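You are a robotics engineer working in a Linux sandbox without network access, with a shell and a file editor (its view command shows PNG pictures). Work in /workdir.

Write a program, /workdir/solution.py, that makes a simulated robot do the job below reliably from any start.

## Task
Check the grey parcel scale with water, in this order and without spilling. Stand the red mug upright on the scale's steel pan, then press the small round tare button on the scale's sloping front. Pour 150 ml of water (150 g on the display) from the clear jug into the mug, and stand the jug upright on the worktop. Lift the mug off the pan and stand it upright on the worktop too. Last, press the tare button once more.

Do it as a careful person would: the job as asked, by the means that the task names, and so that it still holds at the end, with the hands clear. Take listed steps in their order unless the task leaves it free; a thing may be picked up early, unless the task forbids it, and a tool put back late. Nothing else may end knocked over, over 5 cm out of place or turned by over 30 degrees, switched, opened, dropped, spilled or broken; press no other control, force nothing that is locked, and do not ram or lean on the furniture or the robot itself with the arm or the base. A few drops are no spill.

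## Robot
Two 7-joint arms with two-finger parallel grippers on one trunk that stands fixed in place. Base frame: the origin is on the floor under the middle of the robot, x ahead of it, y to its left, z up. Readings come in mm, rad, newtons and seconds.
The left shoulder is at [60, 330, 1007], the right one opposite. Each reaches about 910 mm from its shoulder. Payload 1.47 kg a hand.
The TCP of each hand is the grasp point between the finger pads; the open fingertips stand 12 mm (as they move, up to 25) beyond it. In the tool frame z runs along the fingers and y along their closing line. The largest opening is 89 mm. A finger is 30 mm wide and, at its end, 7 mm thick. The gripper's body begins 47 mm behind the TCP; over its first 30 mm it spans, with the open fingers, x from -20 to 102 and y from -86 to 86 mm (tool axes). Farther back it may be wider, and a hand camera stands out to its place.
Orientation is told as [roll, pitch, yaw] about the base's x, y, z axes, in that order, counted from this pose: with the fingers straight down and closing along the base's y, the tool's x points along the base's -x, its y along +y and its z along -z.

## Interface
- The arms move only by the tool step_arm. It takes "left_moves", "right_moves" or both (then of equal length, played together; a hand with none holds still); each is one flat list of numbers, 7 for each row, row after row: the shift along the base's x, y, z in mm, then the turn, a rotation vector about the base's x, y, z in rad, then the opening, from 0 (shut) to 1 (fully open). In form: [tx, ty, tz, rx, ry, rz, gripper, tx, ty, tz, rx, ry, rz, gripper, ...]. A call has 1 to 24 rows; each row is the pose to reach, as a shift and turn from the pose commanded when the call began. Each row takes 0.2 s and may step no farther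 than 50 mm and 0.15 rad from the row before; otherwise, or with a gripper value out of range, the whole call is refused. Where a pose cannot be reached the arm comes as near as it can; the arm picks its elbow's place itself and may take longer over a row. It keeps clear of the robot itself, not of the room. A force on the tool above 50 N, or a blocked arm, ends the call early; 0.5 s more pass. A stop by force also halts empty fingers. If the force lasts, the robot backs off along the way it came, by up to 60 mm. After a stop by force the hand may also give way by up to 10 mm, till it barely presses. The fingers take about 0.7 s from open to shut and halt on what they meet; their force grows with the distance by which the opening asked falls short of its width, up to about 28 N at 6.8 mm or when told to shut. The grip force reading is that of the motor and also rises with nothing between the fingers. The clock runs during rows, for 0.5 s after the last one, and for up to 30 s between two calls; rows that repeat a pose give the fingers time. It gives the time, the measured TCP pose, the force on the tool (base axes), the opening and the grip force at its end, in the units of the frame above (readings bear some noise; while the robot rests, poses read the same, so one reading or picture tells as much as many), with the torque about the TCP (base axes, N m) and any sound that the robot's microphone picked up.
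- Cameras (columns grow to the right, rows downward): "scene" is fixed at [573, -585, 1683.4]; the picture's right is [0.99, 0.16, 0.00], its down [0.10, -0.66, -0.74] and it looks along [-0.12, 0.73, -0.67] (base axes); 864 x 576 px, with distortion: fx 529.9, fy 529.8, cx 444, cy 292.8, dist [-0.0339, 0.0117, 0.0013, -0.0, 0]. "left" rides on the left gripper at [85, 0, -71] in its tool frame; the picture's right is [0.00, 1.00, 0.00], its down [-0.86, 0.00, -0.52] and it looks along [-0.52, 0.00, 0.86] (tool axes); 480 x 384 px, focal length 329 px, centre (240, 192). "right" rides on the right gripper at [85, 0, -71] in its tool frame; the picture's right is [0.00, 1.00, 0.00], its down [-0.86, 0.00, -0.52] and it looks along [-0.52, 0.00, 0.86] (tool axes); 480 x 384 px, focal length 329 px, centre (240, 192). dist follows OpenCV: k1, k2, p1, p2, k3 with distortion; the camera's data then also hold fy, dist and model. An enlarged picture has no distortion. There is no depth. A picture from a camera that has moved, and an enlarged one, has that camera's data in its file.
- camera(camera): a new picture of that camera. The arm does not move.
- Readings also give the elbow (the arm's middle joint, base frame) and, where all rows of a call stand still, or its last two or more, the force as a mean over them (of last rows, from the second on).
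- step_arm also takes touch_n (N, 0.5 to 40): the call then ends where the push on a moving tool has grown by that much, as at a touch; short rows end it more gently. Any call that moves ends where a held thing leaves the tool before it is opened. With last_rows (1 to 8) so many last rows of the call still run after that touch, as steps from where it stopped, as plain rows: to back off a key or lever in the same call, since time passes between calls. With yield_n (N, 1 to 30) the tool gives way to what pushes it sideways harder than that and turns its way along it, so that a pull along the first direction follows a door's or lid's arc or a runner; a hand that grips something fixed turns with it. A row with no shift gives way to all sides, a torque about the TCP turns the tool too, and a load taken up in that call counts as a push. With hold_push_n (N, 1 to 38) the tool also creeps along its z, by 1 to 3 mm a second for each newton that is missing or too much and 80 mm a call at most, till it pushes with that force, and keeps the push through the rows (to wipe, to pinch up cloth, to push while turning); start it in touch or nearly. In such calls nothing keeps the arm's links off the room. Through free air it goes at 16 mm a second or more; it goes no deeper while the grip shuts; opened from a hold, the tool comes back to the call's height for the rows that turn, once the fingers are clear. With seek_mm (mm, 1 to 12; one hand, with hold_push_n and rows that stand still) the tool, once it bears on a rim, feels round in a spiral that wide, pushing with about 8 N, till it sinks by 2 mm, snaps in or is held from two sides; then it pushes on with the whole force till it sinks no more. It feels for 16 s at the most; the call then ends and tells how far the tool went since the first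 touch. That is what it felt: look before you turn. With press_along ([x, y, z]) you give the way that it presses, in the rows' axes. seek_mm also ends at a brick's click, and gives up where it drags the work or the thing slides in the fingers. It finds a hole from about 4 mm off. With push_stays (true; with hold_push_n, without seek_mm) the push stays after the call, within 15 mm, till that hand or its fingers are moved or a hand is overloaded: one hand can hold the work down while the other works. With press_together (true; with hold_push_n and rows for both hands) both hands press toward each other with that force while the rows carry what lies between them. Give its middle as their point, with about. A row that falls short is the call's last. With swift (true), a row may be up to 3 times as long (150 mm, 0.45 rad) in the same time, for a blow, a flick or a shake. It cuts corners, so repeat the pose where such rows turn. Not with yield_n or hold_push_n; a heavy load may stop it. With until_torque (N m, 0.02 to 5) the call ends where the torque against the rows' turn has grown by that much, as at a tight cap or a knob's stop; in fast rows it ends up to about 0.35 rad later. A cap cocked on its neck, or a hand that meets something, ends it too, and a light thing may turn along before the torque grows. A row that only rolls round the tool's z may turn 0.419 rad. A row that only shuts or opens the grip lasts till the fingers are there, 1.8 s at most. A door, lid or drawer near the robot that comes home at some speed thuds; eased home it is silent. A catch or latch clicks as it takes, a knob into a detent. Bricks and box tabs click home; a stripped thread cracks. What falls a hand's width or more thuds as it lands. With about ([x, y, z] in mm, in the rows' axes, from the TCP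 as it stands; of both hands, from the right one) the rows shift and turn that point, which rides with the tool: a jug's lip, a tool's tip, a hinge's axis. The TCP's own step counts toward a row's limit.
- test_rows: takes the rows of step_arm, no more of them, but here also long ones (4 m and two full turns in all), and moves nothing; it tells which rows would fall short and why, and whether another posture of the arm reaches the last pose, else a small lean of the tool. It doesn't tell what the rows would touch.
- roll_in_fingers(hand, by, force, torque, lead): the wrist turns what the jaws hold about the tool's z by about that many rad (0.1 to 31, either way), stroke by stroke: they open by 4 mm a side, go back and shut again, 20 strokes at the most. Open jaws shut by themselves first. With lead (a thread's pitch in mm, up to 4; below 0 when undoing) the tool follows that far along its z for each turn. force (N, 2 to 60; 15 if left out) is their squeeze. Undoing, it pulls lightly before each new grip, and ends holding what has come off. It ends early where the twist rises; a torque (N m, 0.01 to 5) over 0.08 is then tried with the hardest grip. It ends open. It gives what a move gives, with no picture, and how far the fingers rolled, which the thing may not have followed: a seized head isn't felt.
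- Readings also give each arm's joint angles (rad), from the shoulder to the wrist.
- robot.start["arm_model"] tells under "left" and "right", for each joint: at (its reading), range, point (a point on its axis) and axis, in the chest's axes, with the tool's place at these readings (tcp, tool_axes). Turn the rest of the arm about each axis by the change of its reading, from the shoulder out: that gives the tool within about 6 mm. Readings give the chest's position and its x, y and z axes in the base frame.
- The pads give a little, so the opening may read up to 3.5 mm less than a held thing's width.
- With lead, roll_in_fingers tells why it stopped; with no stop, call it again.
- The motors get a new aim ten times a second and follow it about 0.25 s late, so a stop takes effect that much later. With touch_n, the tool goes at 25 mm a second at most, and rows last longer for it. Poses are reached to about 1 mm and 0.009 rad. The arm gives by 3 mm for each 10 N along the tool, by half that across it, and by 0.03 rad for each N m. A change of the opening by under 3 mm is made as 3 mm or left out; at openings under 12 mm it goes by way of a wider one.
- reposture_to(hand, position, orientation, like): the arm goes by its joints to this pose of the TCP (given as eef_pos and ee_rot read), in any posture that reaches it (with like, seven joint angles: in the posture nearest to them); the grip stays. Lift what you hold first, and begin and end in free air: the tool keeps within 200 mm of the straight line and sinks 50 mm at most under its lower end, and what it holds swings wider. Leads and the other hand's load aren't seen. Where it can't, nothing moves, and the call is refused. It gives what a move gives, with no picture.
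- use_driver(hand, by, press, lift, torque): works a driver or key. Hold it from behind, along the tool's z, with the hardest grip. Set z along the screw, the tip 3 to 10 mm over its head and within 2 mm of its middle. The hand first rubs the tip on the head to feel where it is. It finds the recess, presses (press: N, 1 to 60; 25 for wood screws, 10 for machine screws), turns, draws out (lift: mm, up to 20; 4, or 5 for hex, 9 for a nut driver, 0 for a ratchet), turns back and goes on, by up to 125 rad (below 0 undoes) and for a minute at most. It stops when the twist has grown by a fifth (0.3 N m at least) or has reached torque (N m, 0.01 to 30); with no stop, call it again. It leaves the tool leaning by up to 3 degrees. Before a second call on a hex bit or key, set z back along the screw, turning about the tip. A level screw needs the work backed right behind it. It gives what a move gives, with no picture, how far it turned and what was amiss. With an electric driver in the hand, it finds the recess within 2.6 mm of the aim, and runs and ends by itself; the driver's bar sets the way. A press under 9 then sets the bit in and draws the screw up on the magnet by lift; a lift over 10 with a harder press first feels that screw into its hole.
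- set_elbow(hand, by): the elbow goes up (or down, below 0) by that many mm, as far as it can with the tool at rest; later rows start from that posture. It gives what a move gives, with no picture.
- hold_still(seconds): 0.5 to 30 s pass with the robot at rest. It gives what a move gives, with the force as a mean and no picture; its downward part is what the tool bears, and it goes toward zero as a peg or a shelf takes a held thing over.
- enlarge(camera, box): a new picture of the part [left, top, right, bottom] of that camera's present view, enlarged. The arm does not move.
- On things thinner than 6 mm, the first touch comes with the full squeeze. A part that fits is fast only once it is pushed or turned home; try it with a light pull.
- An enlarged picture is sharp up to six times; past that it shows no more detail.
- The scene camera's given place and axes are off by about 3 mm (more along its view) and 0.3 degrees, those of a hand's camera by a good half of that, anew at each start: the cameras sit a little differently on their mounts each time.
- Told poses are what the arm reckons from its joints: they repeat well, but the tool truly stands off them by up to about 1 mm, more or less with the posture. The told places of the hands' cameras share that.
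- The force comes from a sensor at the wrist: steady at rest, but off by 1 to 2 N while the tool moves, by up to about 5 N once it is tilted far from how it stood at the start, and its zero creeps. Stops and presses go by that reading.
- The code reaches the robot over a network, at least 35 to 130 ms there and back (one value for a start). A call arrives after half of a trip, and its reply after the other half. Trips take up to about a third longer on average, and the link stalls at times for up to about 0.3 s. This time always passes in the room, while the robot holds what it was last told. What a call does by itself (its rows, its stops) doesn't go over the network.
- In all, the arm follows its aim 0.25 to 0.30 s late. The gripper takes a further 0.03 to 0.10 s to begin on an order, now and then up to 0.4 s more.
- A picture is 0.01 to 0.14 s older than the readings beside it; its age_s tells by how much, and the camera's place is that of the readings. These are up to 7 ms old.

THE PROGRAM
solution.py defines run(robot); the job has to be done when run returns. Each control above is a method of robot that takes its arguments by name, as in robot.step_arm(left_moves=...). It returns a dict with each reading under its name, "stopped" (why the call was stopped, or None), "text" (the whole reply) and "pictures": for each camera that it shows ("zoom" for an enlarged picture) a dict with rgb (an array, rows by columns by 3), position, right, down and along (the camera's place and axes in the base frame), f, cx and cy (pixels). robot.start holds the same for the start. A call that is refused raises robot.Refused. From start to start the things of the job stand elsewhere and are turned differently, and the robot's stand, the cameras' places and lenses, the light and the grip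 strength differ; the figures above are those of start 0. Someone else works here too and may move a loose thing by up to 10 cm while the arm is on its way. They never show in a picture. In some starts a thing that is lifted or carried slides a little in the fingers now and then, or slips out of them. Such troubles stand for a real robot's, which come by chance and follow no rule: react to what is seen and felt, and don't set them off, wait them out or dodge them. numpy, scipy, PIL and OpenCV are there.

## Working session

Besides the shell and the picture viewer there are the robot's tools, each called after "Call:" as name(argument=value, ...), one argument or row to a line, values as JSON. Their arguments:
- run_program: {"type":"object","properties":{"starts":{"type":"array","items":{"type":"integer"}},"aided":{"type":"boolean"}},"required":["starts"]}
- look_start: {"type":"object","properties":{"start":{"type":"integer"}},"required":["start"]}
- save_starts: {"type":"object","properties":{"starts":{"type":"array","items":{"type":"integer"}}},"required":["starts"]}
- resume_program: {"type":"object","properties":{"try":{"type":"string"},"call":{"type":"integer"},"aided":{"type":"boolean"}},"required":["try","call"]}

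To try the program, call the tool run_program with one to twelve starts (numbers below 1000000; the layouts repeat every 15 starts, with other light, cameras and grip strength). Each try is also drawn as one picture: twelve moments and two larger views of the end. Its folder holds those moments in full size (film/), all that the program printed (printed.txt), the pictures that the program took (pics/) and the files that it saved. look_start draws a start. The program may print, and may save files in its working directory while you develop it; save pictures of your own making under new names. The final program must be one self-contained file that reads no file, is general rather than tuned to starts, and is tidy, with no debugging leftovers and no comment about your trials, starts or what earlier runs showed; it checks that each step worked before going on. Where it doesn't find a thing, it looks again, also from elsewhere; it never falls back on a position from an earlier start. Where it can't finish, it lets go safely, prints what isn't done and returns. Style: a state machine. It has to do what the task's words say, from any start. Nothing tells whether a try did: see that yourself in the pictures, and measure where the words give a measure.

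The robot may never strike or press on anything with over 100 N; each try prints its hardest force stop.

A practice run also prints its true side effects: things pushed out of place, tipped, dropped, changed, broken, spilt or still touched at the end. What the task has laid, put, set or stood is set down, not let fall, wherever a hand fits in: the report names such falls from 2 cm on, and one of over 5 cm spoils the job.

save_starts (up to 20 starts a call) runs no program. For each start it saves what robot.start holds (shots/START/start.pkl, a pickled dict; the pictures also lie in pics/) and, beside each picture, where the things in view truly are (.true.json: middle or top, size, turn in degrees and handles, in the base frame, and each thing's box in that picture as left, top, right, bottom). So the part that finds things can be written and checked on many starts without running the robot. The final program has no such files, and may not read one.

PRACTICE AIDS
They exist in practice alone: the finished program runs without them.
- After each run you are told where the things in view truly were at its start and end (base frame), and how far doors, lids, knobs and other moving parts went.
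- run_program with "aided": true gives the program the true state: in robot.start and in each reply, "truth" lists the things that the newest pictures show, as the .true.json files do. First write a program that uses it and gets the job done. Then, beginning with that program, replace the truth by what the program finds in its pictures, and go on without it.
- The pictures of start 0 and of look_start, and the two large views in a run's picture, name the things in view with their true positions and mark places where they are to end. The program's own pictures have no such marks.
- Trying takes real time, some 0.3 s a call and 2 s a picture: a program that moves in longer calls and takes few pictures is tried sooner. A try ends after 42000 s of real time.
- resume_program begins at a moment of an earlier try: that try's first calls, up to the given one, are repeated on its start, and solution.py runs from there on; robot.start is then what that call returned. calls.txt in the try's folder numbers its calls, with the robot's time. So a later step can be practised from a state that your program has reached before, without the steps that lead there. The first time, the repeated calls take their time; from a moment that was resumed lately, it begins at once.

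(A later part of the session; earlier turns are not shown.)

```bash
cd /workdir && cat src/c_arm.py src/d_ways.py
```

```text
# ---------------------------------------------------------------- arms and the room around them

FULL_OPENING = 89
CAMERA_MOUNT = facing([-0.5175, 0, 0.8557], Y, [85, 0, -71])
# Balls (x, y, z, radius) that cover the hand in the tool's frame, and the held things in theirs.
HAND_BALLS = np.array([[0, 0, -250, 55], [0, 0, -200, 50], [0, 0, -155, 48], [0, 22, -115, 44], [0, -22, -115, 44],
                       [0, 30, -80, 34], [0, -30, -80, 34], [85, 0, -74, 25], [58, 0, -100, 22], [-45, 0, -125, 30]],
                      float)
MUG_BALLS = np.array([[*p, 20] for h in (19, 77) for p in circle(24, h, 6)] + [[60, 0, 55, 24]], float)
JUG_BALLS = np.array([[*p, 25] for r, h in ((38, 23), (38, 70), (32, 125), (30, 188)) for p in circle(r, h, 8)]
                     + [[-52, 0, 202, 12], [90, 0, 160, 26], [90, 0, 100, 26]], float)


def finger_balls(opening):
    shut = np.array([[0, side * y, z, radius] for side in (1, -1)
                     for y, z, radius in ((2, 2, 16), (6, -22, 18), (22, -52, 22))], float)
    return shut + np.asarray(opening)[..., None, None] / 2 * np.sign(shut) * [0, 1, 0, 0]


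def carry_balls(T, balls):
    centres = apply(T, balls[..., :3])
    return np.concatenate([centres, np.broadcast_to(balls[..., 3:], centres.shape[:-1] + (1,))], -1)


class Arm:
    """Kinematics of one arm; every method works on a batch of postures."""

    def __init__(self, start, hand):
        model = start["arm_model"][hand]
        chest = pose(np.array(start["chest axes"]).T, start["chest position"])
        self.reference = np.array(model["at"])
        self.low, self.high = np.array(model["range"]).T
        self.points = apply(chest, model["point"])
        self.axes = unit(np.array(model["axis"]) @ chest[:3, :3].T)
        self.crosses = np.array([np.cross(np.eye(3), a) for a in self.axes])
        self.tool = chest @ facing(model["tool_axes"][2], np.array(model["tool_axes"][0]), model["tcp"])
        self.shoulder = self.points[0]
        self.mirror = np.sign(self.axes[0, 2])
        self.column = np.array([[*(self.shoulder - depth * Z), 75] for depth in (0, 100, 200)])

    def forward(self, q):
        """Tool poses, joint points and joint axes."""
        angle = (np.atleast_2d(q) - self.reference)[..., None, None]
        turns = np.eye(3) + np.sin(angle) * self.crosses + (1 - np.cos(angle)) * (self.crosses @ self.crosses)
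        n = len(angle)
        points, axes = np.empty((n, 7, 3)), np.empty((n, 7, 3))
        R, p = np.broadcast_to(np.eye(3), (n, 3, 3)), self.shoulder
        for i in range(7):
            p = p + R @ (self.points[i] - self.points[max(i - 1, 0)])
            points[:, i], axes[:, i] = p, R @ self.axes[i]
            R = R @ turns[:, i]
        T = np.tile(np.eye(4), (n, 1, 1))
        T[:, :3, :3], T[:, :3, 3] = R @ self.tool[:3, :3], p + R @ (self.tool[:3, 3] - self.points[6])
        return T, points, axes

    def solve(self, goal, q, rounds):
        """The postures that reach the goal poses with the least change from q, and how far they miss."""
        reach = 300.0
        for k in range(rounds + 1):
            T, points, axes = self.forward(q)
            D = goal[..., :3, :3] @ np.swapaxes(T[:, :3, :3], 1, 2)
            sine = (D[:, [2, 0, 1], [1, 2, 0]] - D[:, [1, 2, 0], [2, 0, 1]]) / 2
            size = np.linalg.norm(sine, axis=1) + 1e-12
            angle = np.arctan2(size, (np.trace(D, axis1=1, axis2=2) - 1) / 2)
            miss = np.hstack([(goal[..., :3, 3] - T[:, :3, 3]) / reach, sine * (angle / size)[:, None]])
            if k == rounds:
                return q, np.linalg.norm(miss, axis=1) * reach
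            Jt = np.concatenate([np.cross(axes, T[:, None, :3, 3] - points) / reach, axes], 2)
            dq = (Jt @ np.linalg.solve(np.swapaxes(Jt, 1, 2) @ Jt + 1e-3 * np.eye(6), miss[..., None]))[..., 0]
            dq *= np.minimum(1, 0.5 / (np.abs(dq).max(1, keepdims=True) + 1e-9))
            q = np.clip(q + dq, self.low, self.high)

    def track(self, poses, q):
        """The postures that the arm takes when it follows the poses from the posture q."""
        postures = [np.atleast_2d(q)]
        for T in poses:
            postures.append(self.solve(T, postures[-1], 5)[0])
        return np.vstack(postures[1:])

    def seeds(self, goal, n, rng):
        """Postures with the elbow up, turned roughly toward the goal."""
        _, points, _ = self.forward(np.array([0, 0, 0, 1.5, 0, 1.5, 0]) * np.ones((1, 7)))
        swing = wrap(bearing(goal[:3, 3] - self.shoulder) - bearing(points[0, 4] - self.shoulder))
        middle = np.array([np.radians(swing) * self.mirror, 0, 0, 1.6, 0, 1.2, 0])
        spread = np.array([1.0, 0.7, 0.9, 0.7, 1.8, 1.2, 2.6])
        return np.clip(middle + spread * rng.uniform(-1, 1, (n, 7)), self.low, self.high)

    def leeway(self, q):
        """How far (rad) the postures are from a joint's end, or from a stretched elbow."""
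        _, points, _ = self.forward(q)
        upper, lower = unit(points[:, 3] - points[:, 1]), unit(points[:, 4] - points[:, 3])
        bend = np.arccos(np.clip((upper * lower).sum(1), -1, 1))
        return np.minimum(np.minimum(q - self.low, self.high - q).min(1), bend - 0.25)

    def balls(self, q):
        """Tool poses, and balls that cover the links from the upper arm to the hand's body."""
        T, points, axes = self.forward(q)
        shoulder, top, elbow, wrist = points[:, 1], points[:, 2], points[:, 3], points[:, 4]
        heel = wrist - axes[:, 4] * ((wrist - elbow) * axes[:, 4]).sum(1, keepdims=True)
        side2, side4, side6 = (self.mirror * axes[:, i] for i in (1, 3, 5))
        links = [(shoulder + 0.35 * (top - shoulder) + 30 * side2, 72), (shoulder + 0.7 * (top - shoulder), 58),
                 (elbow + 35 * side4, 66), (elbow - 55 * side4, 66)]
        links += [(heel + k * (wrist - heel) + a * side4 + b * side6, r) for k, a, b, r in (
            (0.1, -25, 0, 62), (0.3, 0, 0, 52), (0.5, 0, 0, 50), (0.68, 0, -35, 50), (0.85, 0, -58, 48),
            (1, 0, -58, 52), (1, 0, 10, 56))]
        links = np.stack([np.column_stack([c, np.full(len(c), r)]) for c, r in links], 1)
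        return T, np.concatenate([links, carry_balls(T, HAND_BALLS)], 1)


def box_gap(p, low, high):
    d = np.maximum(np.asarray(low) - p, p - np.asarray(high))
    return np.linalg.norm(np.maximum(d, 0), axis=-1) + np.minimum(d.max(-1), 0)


def thing_gap(name, p):
    """Distance of points, given in its own frame, from the mug or the jug."""
    low_radius, top_radius, height, handle_low, handle_high = {
        "mug": (40, 40, 95, (30, -8, 22), (78, 8, 88)),
        "jug": (64, 52, 211, (-64, -13, 50), (112, 13, 195))}[name]
    radius = low_radius + (top_radius - low_radius) * np.clip(p[..., 2] / height, 0, 1)
    d = np.stack([np.hypot(p[..., 0], p[..., 1]) - radius, np.abs(p[..., 2] - height / 2) - height / 2], -1)
    body = np.linalg.norm(np.maximum(d, 0), axis=-1) + np.minimum(d.max(-1), 0)
    return np.minimum(body, box_gap(p, handle_low, handle_high))


def ball_gap(a, b):
    """The least gap between each set of balls in a (n, k, 4) and the balls b (m, 4) or (n, m, 4)."""
    square = ((a[..., :3] ** 2).sum(-1)[..., None] + (b[..., :3] ** 2).sum(-1)[..., None, :]
              - 2 * a[..., :3] @ np.swapaxes(b[..., :3], -1, -2))
    return (np.sqrt(np.maximum(square, 0)) - a[..., 3, None] - b[..., None, :, 3]).min((-1, -2))


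class Room:
    """What an arm has to keep clear of: the scale, the worktop, the wall, loose things and the other arm.

    While the scale has not been found, all that lies ahead of the robot and under the height worktop counts as taken.
    """

    FAR = 3000
    # Boxes in the scale's frame. Whatever stands beside the scale is given room up to the pan's height.
    BOXES = {"display": ((-92, 120, 212), (92, 170, 320)), "post": ((-20, 125, -110), (20, 170, 220)),
             "wall": ((-FAR, 165, -FAR), (FAR, FAR, FAR)), "beside": ((165, -160, -FAR), (FAR, FAR, 10)),
             "doorway": ((-FAR, 20, -FAR), (-380, FAR, FAR))}

    def __init__(self, scale, worktop, things, robot_balls):
        self.scale, self.worktop, self.things, self.robot_balls = scale, worktop, dict(things), robot_balls

    def gap(self, balls, skip=(), near=()):
        """The least gap of each set of balls (n, k, 4). The things named in near may be approached closely."""
        p = balls[..., :3]
        gaps = {"pole": np.hypot(p[..., 0] + 50, p[..., 1]) - 50}
        if self.scale is None:
            gaps["unseen"] = box_gap(p, (250, -self.FAR, -self.FAR), (self.FAR, self.FAR, self.worktop))
        else:
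            s = apply(inv(self.scale), p)
            gaps["worktop"] = p[..., 2] - self.worktop
            gaps["scale"] = np.maximum(box_gap(s, (-162, -203, -120), (162, 165, 0)), (s - BUTTON) @ SLOPE)
            gaps.update({name: box_gap(s, *box) for name, box in self.BOXES.items()})
        gaps.update({name: thing_gap(name, apply(inv(T), p)) for name, T in self.things.items()})
        least = np.min([g + 25 * (name in near) for name, g in gaps.items() if name not in skip], 0)
        return np.minimum((least - balls[..., 3]).min(-1), ball_gap(balls, self.robot_balls))

    def arm_gap(self, arm, q, opening, load=None, touches=()):
        """The least gap of an arm in the postures q, with its fingers and its load (name, pose in the tool)."""
        T, body = arm.balls(q)
        carried = (load[0],) if load else ()
        own_root = np.concatenate([np.broadcast_to(arm.column, (len(T), 3, 4)), body[:, :4]], 1)
        tips = carry_balls(T, finger_balls(opening))
        gaps = [self.gap(body, skip=carried, near=touches),
                ball_gap(np.concatenate([body[:, 10:], tips], 1), own_root) + 40]
        if load:
            held = T @ load[1]
            balls = carry_balls(held, MUG_BALLS if load[0] == "mug" else JUG_BALLS)
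            tips = np.concatenate([tips, balls], 1)
            gaps.append(ball_gap(balls, np.concatenate([own_root, body[:, 4:11]], 1)))
        gaps.append(self.gap(tips, skip=(*carried, *touches)))
        return np.min(gaps, 0)


# ---------------------------------------------------------------- planning

LEAST_GAP = 12
LEAST_LEEWAY = 0.12


class Leg:
    """A stretch of tool poses, what the hand carries on it and what it means to touch."""

    def __init__(self, poses, load=None, touches=(), opening=FULL_OPENING):
        self.poses, self.load, self.touches, self.opening = poses, load, touches, opening


class Way:
    """One way of doing a step: named legs, a cost, and whatever the step wants to remember about it."""

    def __init__(self, legs, cost=0.0, **facts):
        self.legs, self.cost = legs, cost
        self.hand, self.posture, self.opening = None, None, FULL_OPENING
        self.__dict__.update(facts)


def entry_postures(arm, room, ways, now, rng):
    """For each way, a few different postures that reach its first pose."""
    groups = {}
    for i, way in enumerate(ways):
        groups.setdefault(next(iter(way.legs.values())).poses[0].round(3).tobytes(), []).append(i)
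    first = [next(iter(ways[members[0]].legs.values())) for members in groups.values()]
    tries = int(np.clip(2400 // len(first), 10, 60))
    seeds = np.vstack([np.vstack([now, arm.seeds(leg.poses[0], tries - 1, rng)]) for leg in first])
    q, miss = arm.solve(np.repeat([leg.poses[0] for leg in first], tries, 0), seeds, 22)
    leeway = arm.leeway(q)
    elbow = arm.forward(q)[1][:, 3, 2] - arm.shoulder[2]
    good = (miss < 1) & (leeway > LEAST_LEEWAY) & (elbow > 60)
    good &= room.arm_gap(arm, q, np.repeat([leg.opening for leg in first], tries), touches=first[0].touches) > LEAST_GAP
    merit = np.minimum(leeway, 0.7) + elbow / 500
    owners, postures = [], []
    for g, members in enumerate(groups.values()):
        kept = []
        for k in sorted(np.flatnonzero(good[g * tries:(g + 1) * tries]) + g * tries, key=lambda k: -merit[k]):
            if len(kept) < 8 and all(np.abs(q[k] - q[j]).max() > 0.45 for j in kept):
                kept.append(k)
        for i, k in itertools.product(members, kept):
            owners.append(i)
            postures.append(q[k])
    return np.array(owners, int), np.reshape(postures, (-1, 7))


def rank_ways(arm, hand, room, ways, now, stay=False, caution=1.0):
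    """The ways that the arm can follow, best first. With stay, they begin in the posture now."""
    if stay:
        owners, entry = np.arange(len(ways)), np.tile(now, (len(ways), 1))
    elif ways:
        owners, entry = entry_postures(arm, room, ways, now, np.random.default_rng(0))
    if not ways or not len(owners):
        return []
    q = entry
    gap, leeway = np.full(len(q), 60.0), np.full(len(q), 0.6)
    for name, like in ways[0].legs.items():
        poses = np.array([way.legs[name].poses for way in ways])
        loads = like.load and np.array([way.legs[name].load[1] for way in ways])
        openings = np.array([way.legs[name].opening for way in ways])
        for k in range(poses.shape[1]):
            q, miss = arm.solve(poses[owners, k], q, 4)
            load = like.load and (like.load[0], loads[owners])
            gap = np.minimum(gap, room.arm_gap(arm, q, openings[owners], load, like.touches))
            leeway = np.minimum(leeway, arm.leeway(q))
            alive = (miss < 2) & (gap > caution * LEAST_GAP) & (leeway > caution * LEAST_LEEWAY)
            owners, entry, q, gap, leeway = (a[alive] for a in (owners, entry, q, gap, leeway))
            if not len(owners):
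                return []
    cost = np.array([way.cost for way in ways])[owners] + 0.08 * np.abs(entry - now).sum(1)
    cost += 3 * (1 - gap / 60) ** 2 + 4 * (1 - leeway / 0.6) ** 2
    ranked = {}
    for k in np.argsort(cost):
        if owners[k] not in ranked:
            facts = {**ways[owners[k]].__dict__, "cost": cost[k], "hand": hand, "posture": entry[k],
                     "plain_cost": ways[owners[k]].cost}
            ranked[owners[k]] = Way(**facts)
    return list(ranked.values())


def joint_route(arm, room, start, goal, opening):
    """Postures that lead from start to goal through free air, joined by straight lines in joint space."""
    def free(a, b):
        a, b = np.broadcast_arrays(np.atleast_2d(a), np.atleast_2d(b))
        k = np.linspace(0, 1, int(np.abs(b - a).max() / 0.09) + 3)[:, None, None]
        q = a + k * (b - a)
        gap = room.arm_gap(arm, q.reshape(-1, 7), opening).reshape(len(k), -1)
        moved_off = 40 * np.abs(b - a).max(1) * np.minimum(k[..., 0], 1 - k[..., 0])
        return (gap >= np.minimum(30, np.minimum(gap[0], gap[-1]) - 3 + moved_off)).all(0)

    if free(start, goal)[0]:
        return [goal]
    rng = np.random.default_rng(0)
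    from_start, to_goal = [], []
    for spread in (0.3, 0.5, 0.7, 1.0, 1.3):
        q = start + rng.uniform(0, 1, (240, 1)) * (goal - start) + rng.normal(0, spread, (240, 7))
        q = np.clip(q, arm.low + 0.15, arm.high - 0.15)
        q = q[(room.arm_gap(arm, q, opening) > 45) & (arm.leeway(q) > 0.1)]
        q = q[np.argsort(np.linalg.norm(q - start, axis=1) + np.linalg.norm(q - goal, axis=1))][:60]
        if not len(q):
            continue
        first, second = free(start, q), free(q, goal)
        if (first & second).any():
            return [q[first & second][0], goal]
        from_start += list(q[first][:6])
        to_goal += list(q[second][:6])
        for a in from_start if to_goal else ():
            joined = free(a, np.array(to_goal))
            if joined.any():
                return [a, to_goal[np.argmax(joined)], goal]
    return None


# ---------------------------------------------------------------- the ways of doing each step

HANDLE_OPENING, LOOSE_OPENING, RIM_OPENING = 44, 38, 36
STAND_OFF = 100
FINGERTIP = 25                      # how far the shut fingertips stand beyond the TCP
POUR_BEGIN, POUR_END = 52, 92       # tilts (degrees) between which the spout has to be over the mug


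def back_off(T, distance):
    return T @ shift(0, 0, -distance)


def raised(T, height):
    return shift(0, 0, height) @ T


def mug_grasps(mug, outward):
    """Tool poses in the mug's frame, with their costs: across the body, or on the rim where that can't be done."""
    for (pitch, camera), swing in itertools.product(((15, 1), (30, 1), (45, 1), (60, 1), (72, 1), (84, 1), (75, -1)),
                                                    range(-90, 91, 15)):
        heading = wrap(outward + swing - heading_of(mug))
        tool = turn(Y, pitch) @ facing(X, camera * Z, (-3, 0, 0))
        cost = abs(swing) / 200 + abs(pitch - 55) / 60
        # The mug's handle has to be beyond the fingers, or under a steep hand.
        if abs(heading) < 55 or (abs(heading) > 125 and pitch >= 45):
            yield turn(Z, heading) @ shift(0, 0, MUG_HEIGHT - 20) @ tool, heading, FULL_OPENING, cost
        for side in (1, -1):
            if pitch >= 60 and abs(wrap(heading + 90 * side)) > 55:
                on_rim = shift(0, side * (MUG_RADIUS - 2), MUG_HEIGHT - 10)
                yield turn(Z, heading) @ on_rim @ tool, heading, RIM_OPENING, cost + 1.5


def mug_taking(arm, room):
    """Ways to get hold of the mug."""
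    mug = room.things["mug"]
    ways = []
    for grasp, heading, opening, cost in mug_grasps(mug, bearing(mug[:3, 3] - arm.shoulder)):
        take, entry = mug @ grasp, back_off(mug @ grasp, STAND_OFF)
        ways.append(Way({"enter": Leg([entry], opening=opening), "reach": Leg(line(entry, take, 3), None, ("mug",), opening)},
                        cost, take=take, held=inv(grasp), heading=heading, opening=opening))
    return ways


def mug_carrying(arm, room, taken, spots):
    """The ways that go on from a hold on the mug and stand it on a spot (foot's place, its ground, cost)."""
    take, held, opening = taken.take, taken.held, taken.opening
    load, grip = ("mug", held), opening - 12
    mug = take @ held
    origin = "scale" if mug[2, 3] > room.worktop + PAN_HEIGHT / 2 else "worktop"
    ways = []
    for (spot, ground, cost), swing in itertools.product(spots, (-45, -22, 0, 22, 45)):
        put = standing(spot, bearing(spot - arm.shoulder) + swing - taken.heading) @ inv(held)
        up, over = raised(take, 38), raised(put, 38)
        low, high = (up, over) if up[2, 3] < over[2, 3] else (over, up)
        across = np.cross(Z, unit(high[:3, 3] - low[:3, 3] + 1e-3 * X))
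        straight = line(low, high, 4)[0]
        for part, bow, clearance in ((0, 0, 38), (0.25, 0, 30), (0.25, 55, 30), (0.25, -55, 30), (0, 0, 135)):
            via = shift(bow * across) @ (straight if part else low)
            via = raised(via, room.worktop + PAN_HEIGHT + clearance - (via @ held)[2, 3])
            legs = {"lift": Leg(line(take, up, 1), load, (origin,), grip),
                    "carry": Leg(line(up, via, 6) + line(via, over, 6), load, (), grip),
                    "lower": Leg(line(over, put, 1), load, (ground,), grip),
                    "leave": Leg(line(put, back_off(put, STAND_OFF), 2), None, ("mug",), opening)}
            ways.append(Way({**taken.legs, **legs}, taken.plain_cost + cost + abs(swing) / 200 + clearance / 150 + part,
                            take=take, put=put, held=held, heading=taken.heading, opening=opening, ground=ground))
    return ways


def jug_grasp(side, pitch):
    """The tool's pose in the jug's frame: from one side, one finger through the handle's loop, camera up."""
    return facing([0, side * np.cos(np.radians(pitch)), -np.sin(np.radians(pitch))], Z, HANDLE_BAR)


def tilted_jug(heading, tilt):
    return turn(Z, heading) @ turn(Y, -tilt)


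def lowest(jug):
    balls = carry_balls(jug, JUG_BALLS)
    return (balls[:, 2] - balls[:, 3]).min()


def pouring_jug(mug, heading, tilt, spare=0):
    """The jug's pose with its lip just over the mug, a little short of the middle, and its foot clear of the pan."""
    jug = tilted_jug(heading, tilt)
    lip = apply(mug, MUG_HEIGHT * Z) + apply(turn(Z, heading), [9, 0, 22 + spare])
    jug = shift(lip - apply(jug, LIP)) @ jug
    return raised(jug, max(0, mug[2, 3] + 25 + spare - lowest(jug)))


def jug_carry(a, b, turn_by, n):
    """Poses of the jug from a to b; its heading changes by turn_by and its handle goes straight."""
    heading, tilt, last_tilt = heading_of(a), lean_of(a), lean_of(b)
    first, last = apply(a, HANDLE_BAR), apply(b, HANDLE_BAR)
    poses = []
    for k in np.arange(1, n + 1) / n:
        jug = tilted_jug(heading + k * turn_by, tilt + k * (last_tilt - tilt))
        poses.append(shift(first + k * (last - first) - apply(jug, HANDLE_BAR)) @ jug)
    return poses


def carried_jug(foot, heading, level, tilt=20):
    """The jug over the place of its foot, tilted so that it wrenches less at the fingers."""
    jug = shift(foot) @ tilted_jug(heading, tilt)
    jug = shift((apply(standing(foot, heading), 110 * Z) - apply(jug, 110 * Z)) * [1, 1, 0]) @ jug
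    return raised(jug, level - lowest(jug))


def hand_swing(arm, jug, side):
    """By how many degrees the hand on the jug's handle points away from the arm's own direction."""
    return wrap(heading_of(jug) + 90 * side - bearing(apply(jug, HANDLE_BAR) - arm.shoulder))


def jug_taking(jug, grasp, up):
    take = jug @ grasp
    return {"enter": Leg([back_off(take, STAND_OFF)], opening=HANDLE_OPENING),
            "reach": Leg(line(back_off(take, STAND_OFF), take, 3), None, ("jug",), HANDLE_OPENING),
            "lift": Leg([T @ grasp for T in jug_carry(jug, up, 0, 5)], ("jug", inv(grasp)), ("worktop",), 18)}


def pour_legs(arm, up, mug, grasp, side, heading):
    """From the lifted jug to the end of the pour."""
    load = ("jug", inv(grasp))
    ready = pouring_jug(mug, heading, 35, spare=25)
    turn_by = wrap(heading - heading_of(up))
    if abs(hand_swing(arm, up, side) + turn_by) > 200:
        turn_by -= 360 * np.sign(turn_by)
    tilting = [pouring_jug(mug, heading, tilt, spare=20 * (tilt < POUR_BEGIN))
               for tilt in np.linspace(43, POUR_END, 7)]
    return {"carry": Leg([T @ grasp for T in jug_carry(up, ready, turn_by, 14)], load, opening=18),
            "pour": Leg([T @ grasp for T in tilting], load, ("mug", "scale"), 18)}


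def pour_ways(arm, room):
    """Ways to take the jug by its handle and to pour into the mug."""
    jug, mug = room.things["jug"], room.things["mug"]
    outward = bearing(mug[:3, 3] - arm.shoulder)
    ways = []
    for side, pitch, clearance in itertools.product((1, -1), (4, 14, 23, 32), (50, 140)):
        grasp = jug_grasp(side, pitch)
        up = carried_jug(jug[:3, 3], heading_of(jug), room.worktop + PAN_HEIGHT + clearance)
        taking = jug_taking(jug, grasp, up)
        for swing in range(-75, 76, 15):
            heading = outward + swing - 90 * side
            ways.append(Way({**taking, **pour_legs(arm, up, mug, grasp, side, heading)},
                            clearance / 200 + abs(pitch - 12) / 12, take=jug @ grasp, held=inv(grasp),
                            heading=heading, opening=HANDLE_OPENING))
    return ways


def press_ways(scale):
    """Ways to press the tare button with the shut fingertips, square to it or with their leading edge."""
    button, normal = apply(scale, BUTTON), scale[:3, :3] @ SLOPE
    ways = []
    for lean, toward, spin in itertools.product((0, 14, 26, 36), range(0, 360, 45), range(0, 360, 30)):
        if lean == 0 and toward:
            continue
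        tip = facing(-normal, scale[:3, 1], button) @ turn(Z, toward) @ turn(Y, lean) @ turn(Z, spin - toward)
        edge = np.tanh(-8 * normal @ tip[:3, :2]) * [12, 4.5]
        press = tip @ shift(*-edge, -FINGERTIP)
        poised = shift(15 * normal) @ press
        entry = back_off(poised, 80)
        legs = {"enter": Leg([entry], opening=0), "press": Leg([*line(entry, poised, 2), press], None, ("scale",), 0)}
        ways.append(Way(legs, lean / 10, press=press, opening=0))
    return ways


def look_ways(room, points, toward, distances, skip=(), cone=50):
    """Poses from which a hand's camera sees the points, from about the direction toward."""
    points = np.atleast_2d(points)
    middle = (points.min(0) + points.max(0)) / 2
    ways = []
    for azimuth, elevation, distance in itertools.product(range(0, 360, 18), (8, 22, 36, 50, 64, 78), distances):
        direction = apply(turn(Z, azimuth) @ turn(Y, -elevation), X)
        off = np.degrees(np.arccos(np.clip(direction @ unit(toward), -1, 1)))
        if off > cone:
            continue
        eye = middle + distance * direction
        rays = (eye + np.linspace(0.05, 0.86, 18)[:, None, None] * (points - eye)).reshape(1, -1, 3)
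        sight = room.gap(np.concatenate([rays, np.zeros((1, rays.shape[1], 1))], -1), skip)[0]
        if sight < 8:
            continue
        for roll in (0, 180):
            # Aiming a little low in the picture keeps the points clear of the fingers.
            camera = facing(-direction, np.cross(Z, -direction), eye) @ turn(Z, roll) @ turn(X, -7)
            seen = apply(inv(camera), points)
            u, v = (seen[:, :2] / seen[:, 2:]).T
            if np.abs(u).max() < 0.64 and v.min() > -0.52 and np.all(v < np.where(np.abs(u) < 0.26, 0.5, 0.13)):
                cost = (off / 35) ** 2 + distance / 350 + max(0, 1 - sight / 35)
                ways.append(Way({"enter": Leg([camera @ inv(CAMERA_MOUNT)])}, cost))
    return ways


def rest_ways(arm):
    """Poses beside the robot, out of the other arm's way."""
    out = np.sign(arm.shoulder[1])
    return [Way({"enter": Leg([shift(arm.shoulder + [x, out * y, 290]) @ turn(Z, out * yaw) @ pose(FINGERS_DOWN)])},
                abs(x - 200) / 100 + abs(y - 120) / 100)
            for x, y, yaw in itertools.product((120, 200, 280), (0, 120, 220), (0, 90, 180))]
```

```bash
cd /workdir && cat src/e_rig.py src/f_view.py src/k_eyes.py
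```

```text
# ---------------------------------------------------------------- the robot

class Rig:
    """The robot's controls in terms of poses; it keeps the last readings and the poses last commanded."""

    def __init__(self, robot):
        self.robot, self.reading = robot, robot.start
        self.arms = {hand: Arm(robot.start, hand) for hand in HANDS}
        self.aim = {hand: self.tool(hand) for hand in HANDS}
        self.opening = {hand: FULL_OPENING for hand in HANDS}

    def read(self, hand, name):
        return np.array(self.reading[f"{hand}_{name}"], float)

    def tool(self, hand):
        R = Rotation.from_euler("xyz", self.read(hand, "ee_rot")).as_matrix()
        return pose(R @ FINGERS_DOWN, self.read(hand, "eef_pos"))

    def joints(self, hand):
        return self.read(hand, "joint angles")

    def width(self, hand):
        return float(self.read(hand, "gripper_width"))

    def balls(self, hand):
        T, body = self.arms[hand].balls(self.joints(hand))
        return np.vstack([self.arms[hand].column, body[0], carry_balls(T[0], finger_balls(self.width(hand)))])

    def wait(self, seconds):
        self.reading = self.robot.hold_still(seconds=seconds)

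    def borne(self, hand):
        """The downward force on the resting tool."""
        self.wait(0.5)
        return -self.read(hand, "contact_force")[2]

    def step(self, hand, poses, **options):
        """One call with a row for each pose. Tells why the arm stopped early, if it did."""
        rows = [[*np.concatenate(step_between(self.aim[hand], T)), self.opening[hand] / FULL_OPENING] for T in poses]
        try:
            self.reading = self.robot.step_arm(**{f"{hand}_moves": np.ravel(rows).tolist()}, **options)
        except self.robot.Refused as refusal:
            raise Trouble(f"a move of the {hand} arm was refused: {refusal}") from refusal
        stopped = self.reading["stopped"] or ("out of reach" if "out of reach" in self.reading["text"] else None)
        self.aim[hand] = self.tool(hand) if stopped else poses[-1]
        return stopped

    def follow(self, hand, poses, mm=35.0, degrees=6.0, **options):
        """Goes through the poses at up to mm and degrees a row, starting and ending softly."""
        if not len(poses):
            return None
        poses = [self.aim[hand], *poses]
        steps = [step_between(a, b) for a, b in zip(poses, poses[1:])]
        lengths = [max(np.linalg.norm(d) / mm, np.degrees(np.linalg.norm(w)) / degrees, 1e-6) for d, w in steps]
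        marks = np.concatenate([[0], np.cumsum(lengths)])

        def at(mark):
            i = min(np.searchsorted(marks, mark, side="right"), len(steps)) - 1
            (d, w), k = steps[i], (mark - marks[i]) / lengths[i]
            return pose(rotation(k * w) @ poses[i][:3, :3], poses[i][:3, 3] + k * d)

        ends = np.linspace(0, marks[-1], int(marks[-1] / 21) + 2)
        for begin, end in zip(ends, ends[1:]):
            n = int(end - begin) + 3 if end - begin > 1 else 1
            pace = np.cumsum(np.minimum(np.minimum(np.arange(n), np.arange(n)[::-1]) + 1, 3) ** 0.6)
            stopped = self.step(hand, [at(begin + (end - begin) * k) for k in pace / pace[-1]], **options)
            if stopped:
                return stopped
        return None

    def move(self, hand, poses, **options):
        """Like follow, where nothing should stop the arm."""
        stopped = self.follow(hand, poses, **options)
        if stopped:
            raise Trouble(f"the {hand} arm stopped: {stopped}")

    def grip(self, hand, opening):
        if opening != self.opening[hand]:
            self.opening[hand] = opening
            self.step(hand, [self.aim[hand]])

    def go_to_posture(self, hand, room, goal, will_do):
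        """Takes an empty hand through free air to the posture goal, or to one near it of which will_do holds.

        Rows of poses leave the elbow to the robot, so they are used as far as they keep the arm near to its route.
        """
        arm, opening = self.arms[hand], self.width(hand)
        route = joint_route(arm, room, self.joints(hand), goal, opening)
        if route is None:
            raise NoWay(f"no free way for the {hand} arm")
        corners = [self.joints(hand), *route]
        ends = [q for a, b in zip(corners, corners[1:]) for q in np.linspace(a, b, int(np.abs(b - a).max() / 0.9) + 2)[1:]]
        for k, end in enumerate(ends):
            rest = [self.joints(hand), *ends[k:]]
            wanted = np.vstack([np.linspace(a, b, 11)[1:] for a, b in zip(rest, rest[1:])])
            poses, balls = arm.balls(wanted)
            reached = arm.track(poses, rest[0])
            reached_poses, reached_balls = arm.balls(reached)
            gap = room.arm_gap(arm, reached, opening)
            safe = ((gap > np.minimum(25, room.arm_gap(arm, wanted, opening) - 5)) & (arm.leeway(reached) > 0.03)
                    & (np.abs(reached_poses - poses).max((1, 2)) < 1))
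            if safe.all() and will_do(reached[-1]):
                self.move(hand, list(poses), mm=45, degrees=7.5)
                return
            on_route = safe[:10].all() and np.abs(reached_balls - balls)[:10].max() < 20 and k < len(ends) - 1
            if on_route or not self.reposture(hand, end):
                if not safe[:10].all():
                    raise NoWay(f"the {hand} arm can't change its posture")
                self.move(hand, list(poses[:10]), mm=45, degrees=7.5)

    def reposture(self, hand, q):
        """Moves by the joints, for the changes that rows of poses don't bring about. Tells whether the robot did."""
        T = self.arms[hand].forward(q)[0][0]
        angles = Rotation.from_matrix(T[:3, :3] @ FINGERS_DOWN).as_euler("xyz")
        try:
            self.reading = self.robot.reposture_to(hand=hand, position=T[:3, 3].tolist(), orientation=angles.tolist(),
                                                   like=q.tolist())
        except self.robot.Refused:
            return False
        self.aim[hand] = self.tool(hand) if self.reading["stopped"] else T
        if self.reading["stopped"]:
            raise Trouble(f"the {hand} arm stopped: {self.reading['stopped']}")
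        return True


# ---------------------------------------------------------------- pictures

class View:
    """A picture, its camera's place and lens, and the balls of the robot that may stand in its way."""

    def __init__(self, picture, camera=None, blinds=np.zeros((0, 4))):
        self.camera, self.rgb, self.blinds = camera, picture["rgb"], blinds
        self.place = pose(np.column_stack([picture["right"], picture["down"], picture["along"]]), picture["position"])
        self.focal = np.array([picture["f"], picture.get("fy", picture["f"])])
        self.centre = np.array([picture["cx"], picture["cy"]])
        self.distortion = picture.get("dist")
        self.size = np.array(self.rgb.shape[1::-1])
        self.layers = {}

    @property
    def eye(self):
        return self.place[:3, 3]

    def project(self, points):
        """Pixels of points in the base frame; what lies behind the camera lands far outside the picture."""
        p = (points - self.eye) @ self.place[:3, :3]
        xy = np.where(p[..., 2:] > 20, np.clip(p[..., :2] / np.maximum(p[..., 2:], 20), -2, 2), -2)
        if self.distortion is not None:
            k1, k2, p1, p2, k3 = self.distortion
            r2 = (xy ** 2).sum(-1, keepdims=True)
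            xy = xy * (1 + r2 * (k1 + r2 * (k2 + r2 * k3)) + 2 * (xy @ [p2, p1])[..., None]) + r2 * [p2, p1]
        return xy * self.focal + self.centre

    def ray(self, pixel):
        xy = (np.asarray(pixel, float) - self.centre) / self.focal
        if self.distortion is not None:
            xy = cv2.undistortPoints(xy.reshape(1, 1, 2), np.eye(3), np.asarray(self.distortion)).ravel()
        return unit(self.place[:3, :3] @ [*xy, 1])

    def pixels_per_mm(self, point):
        return self.focal[0] / max((point - self.eye) @ self.place[:3, 2], 20)

    def contains(self, pixels, margin=0):
        return np.all((pixels > margin) & (pixels < self.size - margin), -1)

    def sees(self, points, spare=0):
        """Which of the points lie in the picture, with no part of the robot before them."""
        rays, centres = points - self.eye, self.blinds[:, :3] - self.eye
        along = np.clip(rays @ centres.T / (rays ** 2).sum(1, keepdims=True), 0, 1)
        passing = np.linalg.norm(along[..., None] * rays[:, None] - centres, axis=-1)
        return self.contains(self.project(points), 3) & np.all(passing > self.blinds[:, 3] + spare, 1)

    def layer(self, kind, blur=0):
        """The picture's redness (0 to 1), green channel, or the logarithm of that or of its brightness, blurred."""
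        blur = blur and 1.4 ** round(np.log(blur) / np.log(1.4))
        if (kind, blur) not in self.layers:
            r, g, b = np.moveaxis(self.rgb.astype(np.float32), -1, 0)
            if blur:
                layer = cv2.GaussianBlur(self.layer(kind), (0, 0), blur)
            elif kind == "brightness":
                layer = np.log((r + g + b) / 3 + 25)
            elif kind == "warmth":
                layer = (r - g) / (r + g + 30)
            elif kind == "redness":
                layer = np.clip(((r - np.maximum(g, b)) / (r + 12) - 0.42) / 0.16, 0, 1)
            else:
                layer = g if kind == "green" else np.log(g + 20)
            self.layers[kind, blur] = layer
        return self.layers[kind, blur]

    def sample(self, kind, pixels, blur=0):
        grid = (pixels - 0.5).astype(np.float32).reshape(-1, pixels.shape[-2], 2)
        values = cv2.remap(self.layer(kind, blur), grid, None, cv2.INTER_LINEAR, borderMode=cv2.BORDER_REPLICATE)
        return values.reshape(pixels.shape[:-1])

    def flatten(self, kind, origin, across, down, half_size, step):
        """A layer as it would look from square in front of the plane through origin."""
        u, v = (np.arange(-half, half + step / 2, step) for half in half_size)
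        return self.sample(kind, self.project(origin + u[None, :, None] * across + v[:, None, None] * down))




# ---------------------------------------------------------------- the cameras

# The outline of a fully open finger as the hand's camera sees it, in the tool's frame.
FINGER_EDGES = [stroke(a, b, 7) for a, b in (
    ((-14.6, -44.5, -14.5), (-15, -44.5, 9)), ((-12, -44.5, 10.2), (11, -44.5, 10.5)),
    ((12.3, -47, 13.3), (12.3, -53.5, 13.3)), ((12.3, -54.2, 12), (12.3, -54.2, -3)),
    ((12.3, -55.3, -7), (12.3, -54.7, -23)))]


def open_fingers(eye):
    return [Curve(points, "dark at left") for edge in FINGER_EDGES for points in (edge, edge[::-1] * [1, -1, 1])]


def mount_error(picture):
    """How far from their true place a hand's camera sees the open fingers, along the tool's axes; or None."""
    view = View(picture)
    view.place = CAMERA_MOUNT
    fingers = settle([view], open_fingers, pose(), pose(), [2.5, 2.5, 2.5, 0, 0, 0], narrowing(3, 0.5, 9))
    return fingers.pose[:3, 3] if fingers.score > 0.65 else None


class Eyes:
    """Chooses cameras and takes their pictures. The scene camera's place is corrected by what a hand's camera saw."""

    def __init__(self, rig):
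        self.rig = rig
        self.scene_error = np.zeros(3)

    def wrap_picture(self, camera, picture):
        balls = [self.rig.balls(hand) for hand in HANDS if hand != camera]
        if camera in HANDS:
            balls.append(carry_balls(self.rig.tool(camera), finger_balls(self.rig.width(camera))))
        view = View(picture, camera, np.vstack(balls))
        if camera == "scene":
            view.place = shift(-self.scene_error) @ view.place
        return view

    def outlook(self, camera):
        """What a camera would have in view just now; no picture is taken."""
        view = self.wrap_picture(camera, self.rig.robot.start["pictures"][camera])
        if camera in HANDS:
            view.place = self.rig.tool(camera) @ CAMERA_MOUNT
        return view

    def picture(self, camera, middle=None, radius=0):
        """A new picture, enlarged on the ball round middle."""
        view = self.outlook(camera)
        part = 1 if middle is None else max(2 * radius * view.pixels_per_mm(middle) / view.size[1], 1 / 6)
        if part > 0.8:
            return self.wrap_picture(camera, self.rig.robot.camera(camera=camera)["pictures"][camera])
        size = np.ceil(view.size * part)
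        corner = np.clip(np.round(view.project(middle) - size / 2), 0, view.size - size)
        reply = self.rig.robot.enlarge(camera=camera, box=[int(v) for v in (*corner, *(corner + size))])
        return self.wrap_picture(camera, reply["pictures"]["zoom"])

    def pictures(self, points, radius, least=0.4, cameras=CAMERAS):
        """Pictures from the cameras that see enough of the points, best first, each taken only when asked for."""
        middle = points.mean(0)
        shares = {camera: self.outlook(camera).sees(points, spare=-8).mean() for camera in cameras}
        near = {camera: min(self.outlook(camera).pixels_per_mm(middle), 1.0) for camera in cameras}
        for camera in sorted(cameras, key=lambda c: -shares[c] ** 2 * near[c]):
            if shares[camera] >= least:
                yield self.picture(camera, middle, radius)

    def grams(self, camera, scale):
        return read_display(self.picture(camera, apply(scale, WINDOW), 65), scale)
```

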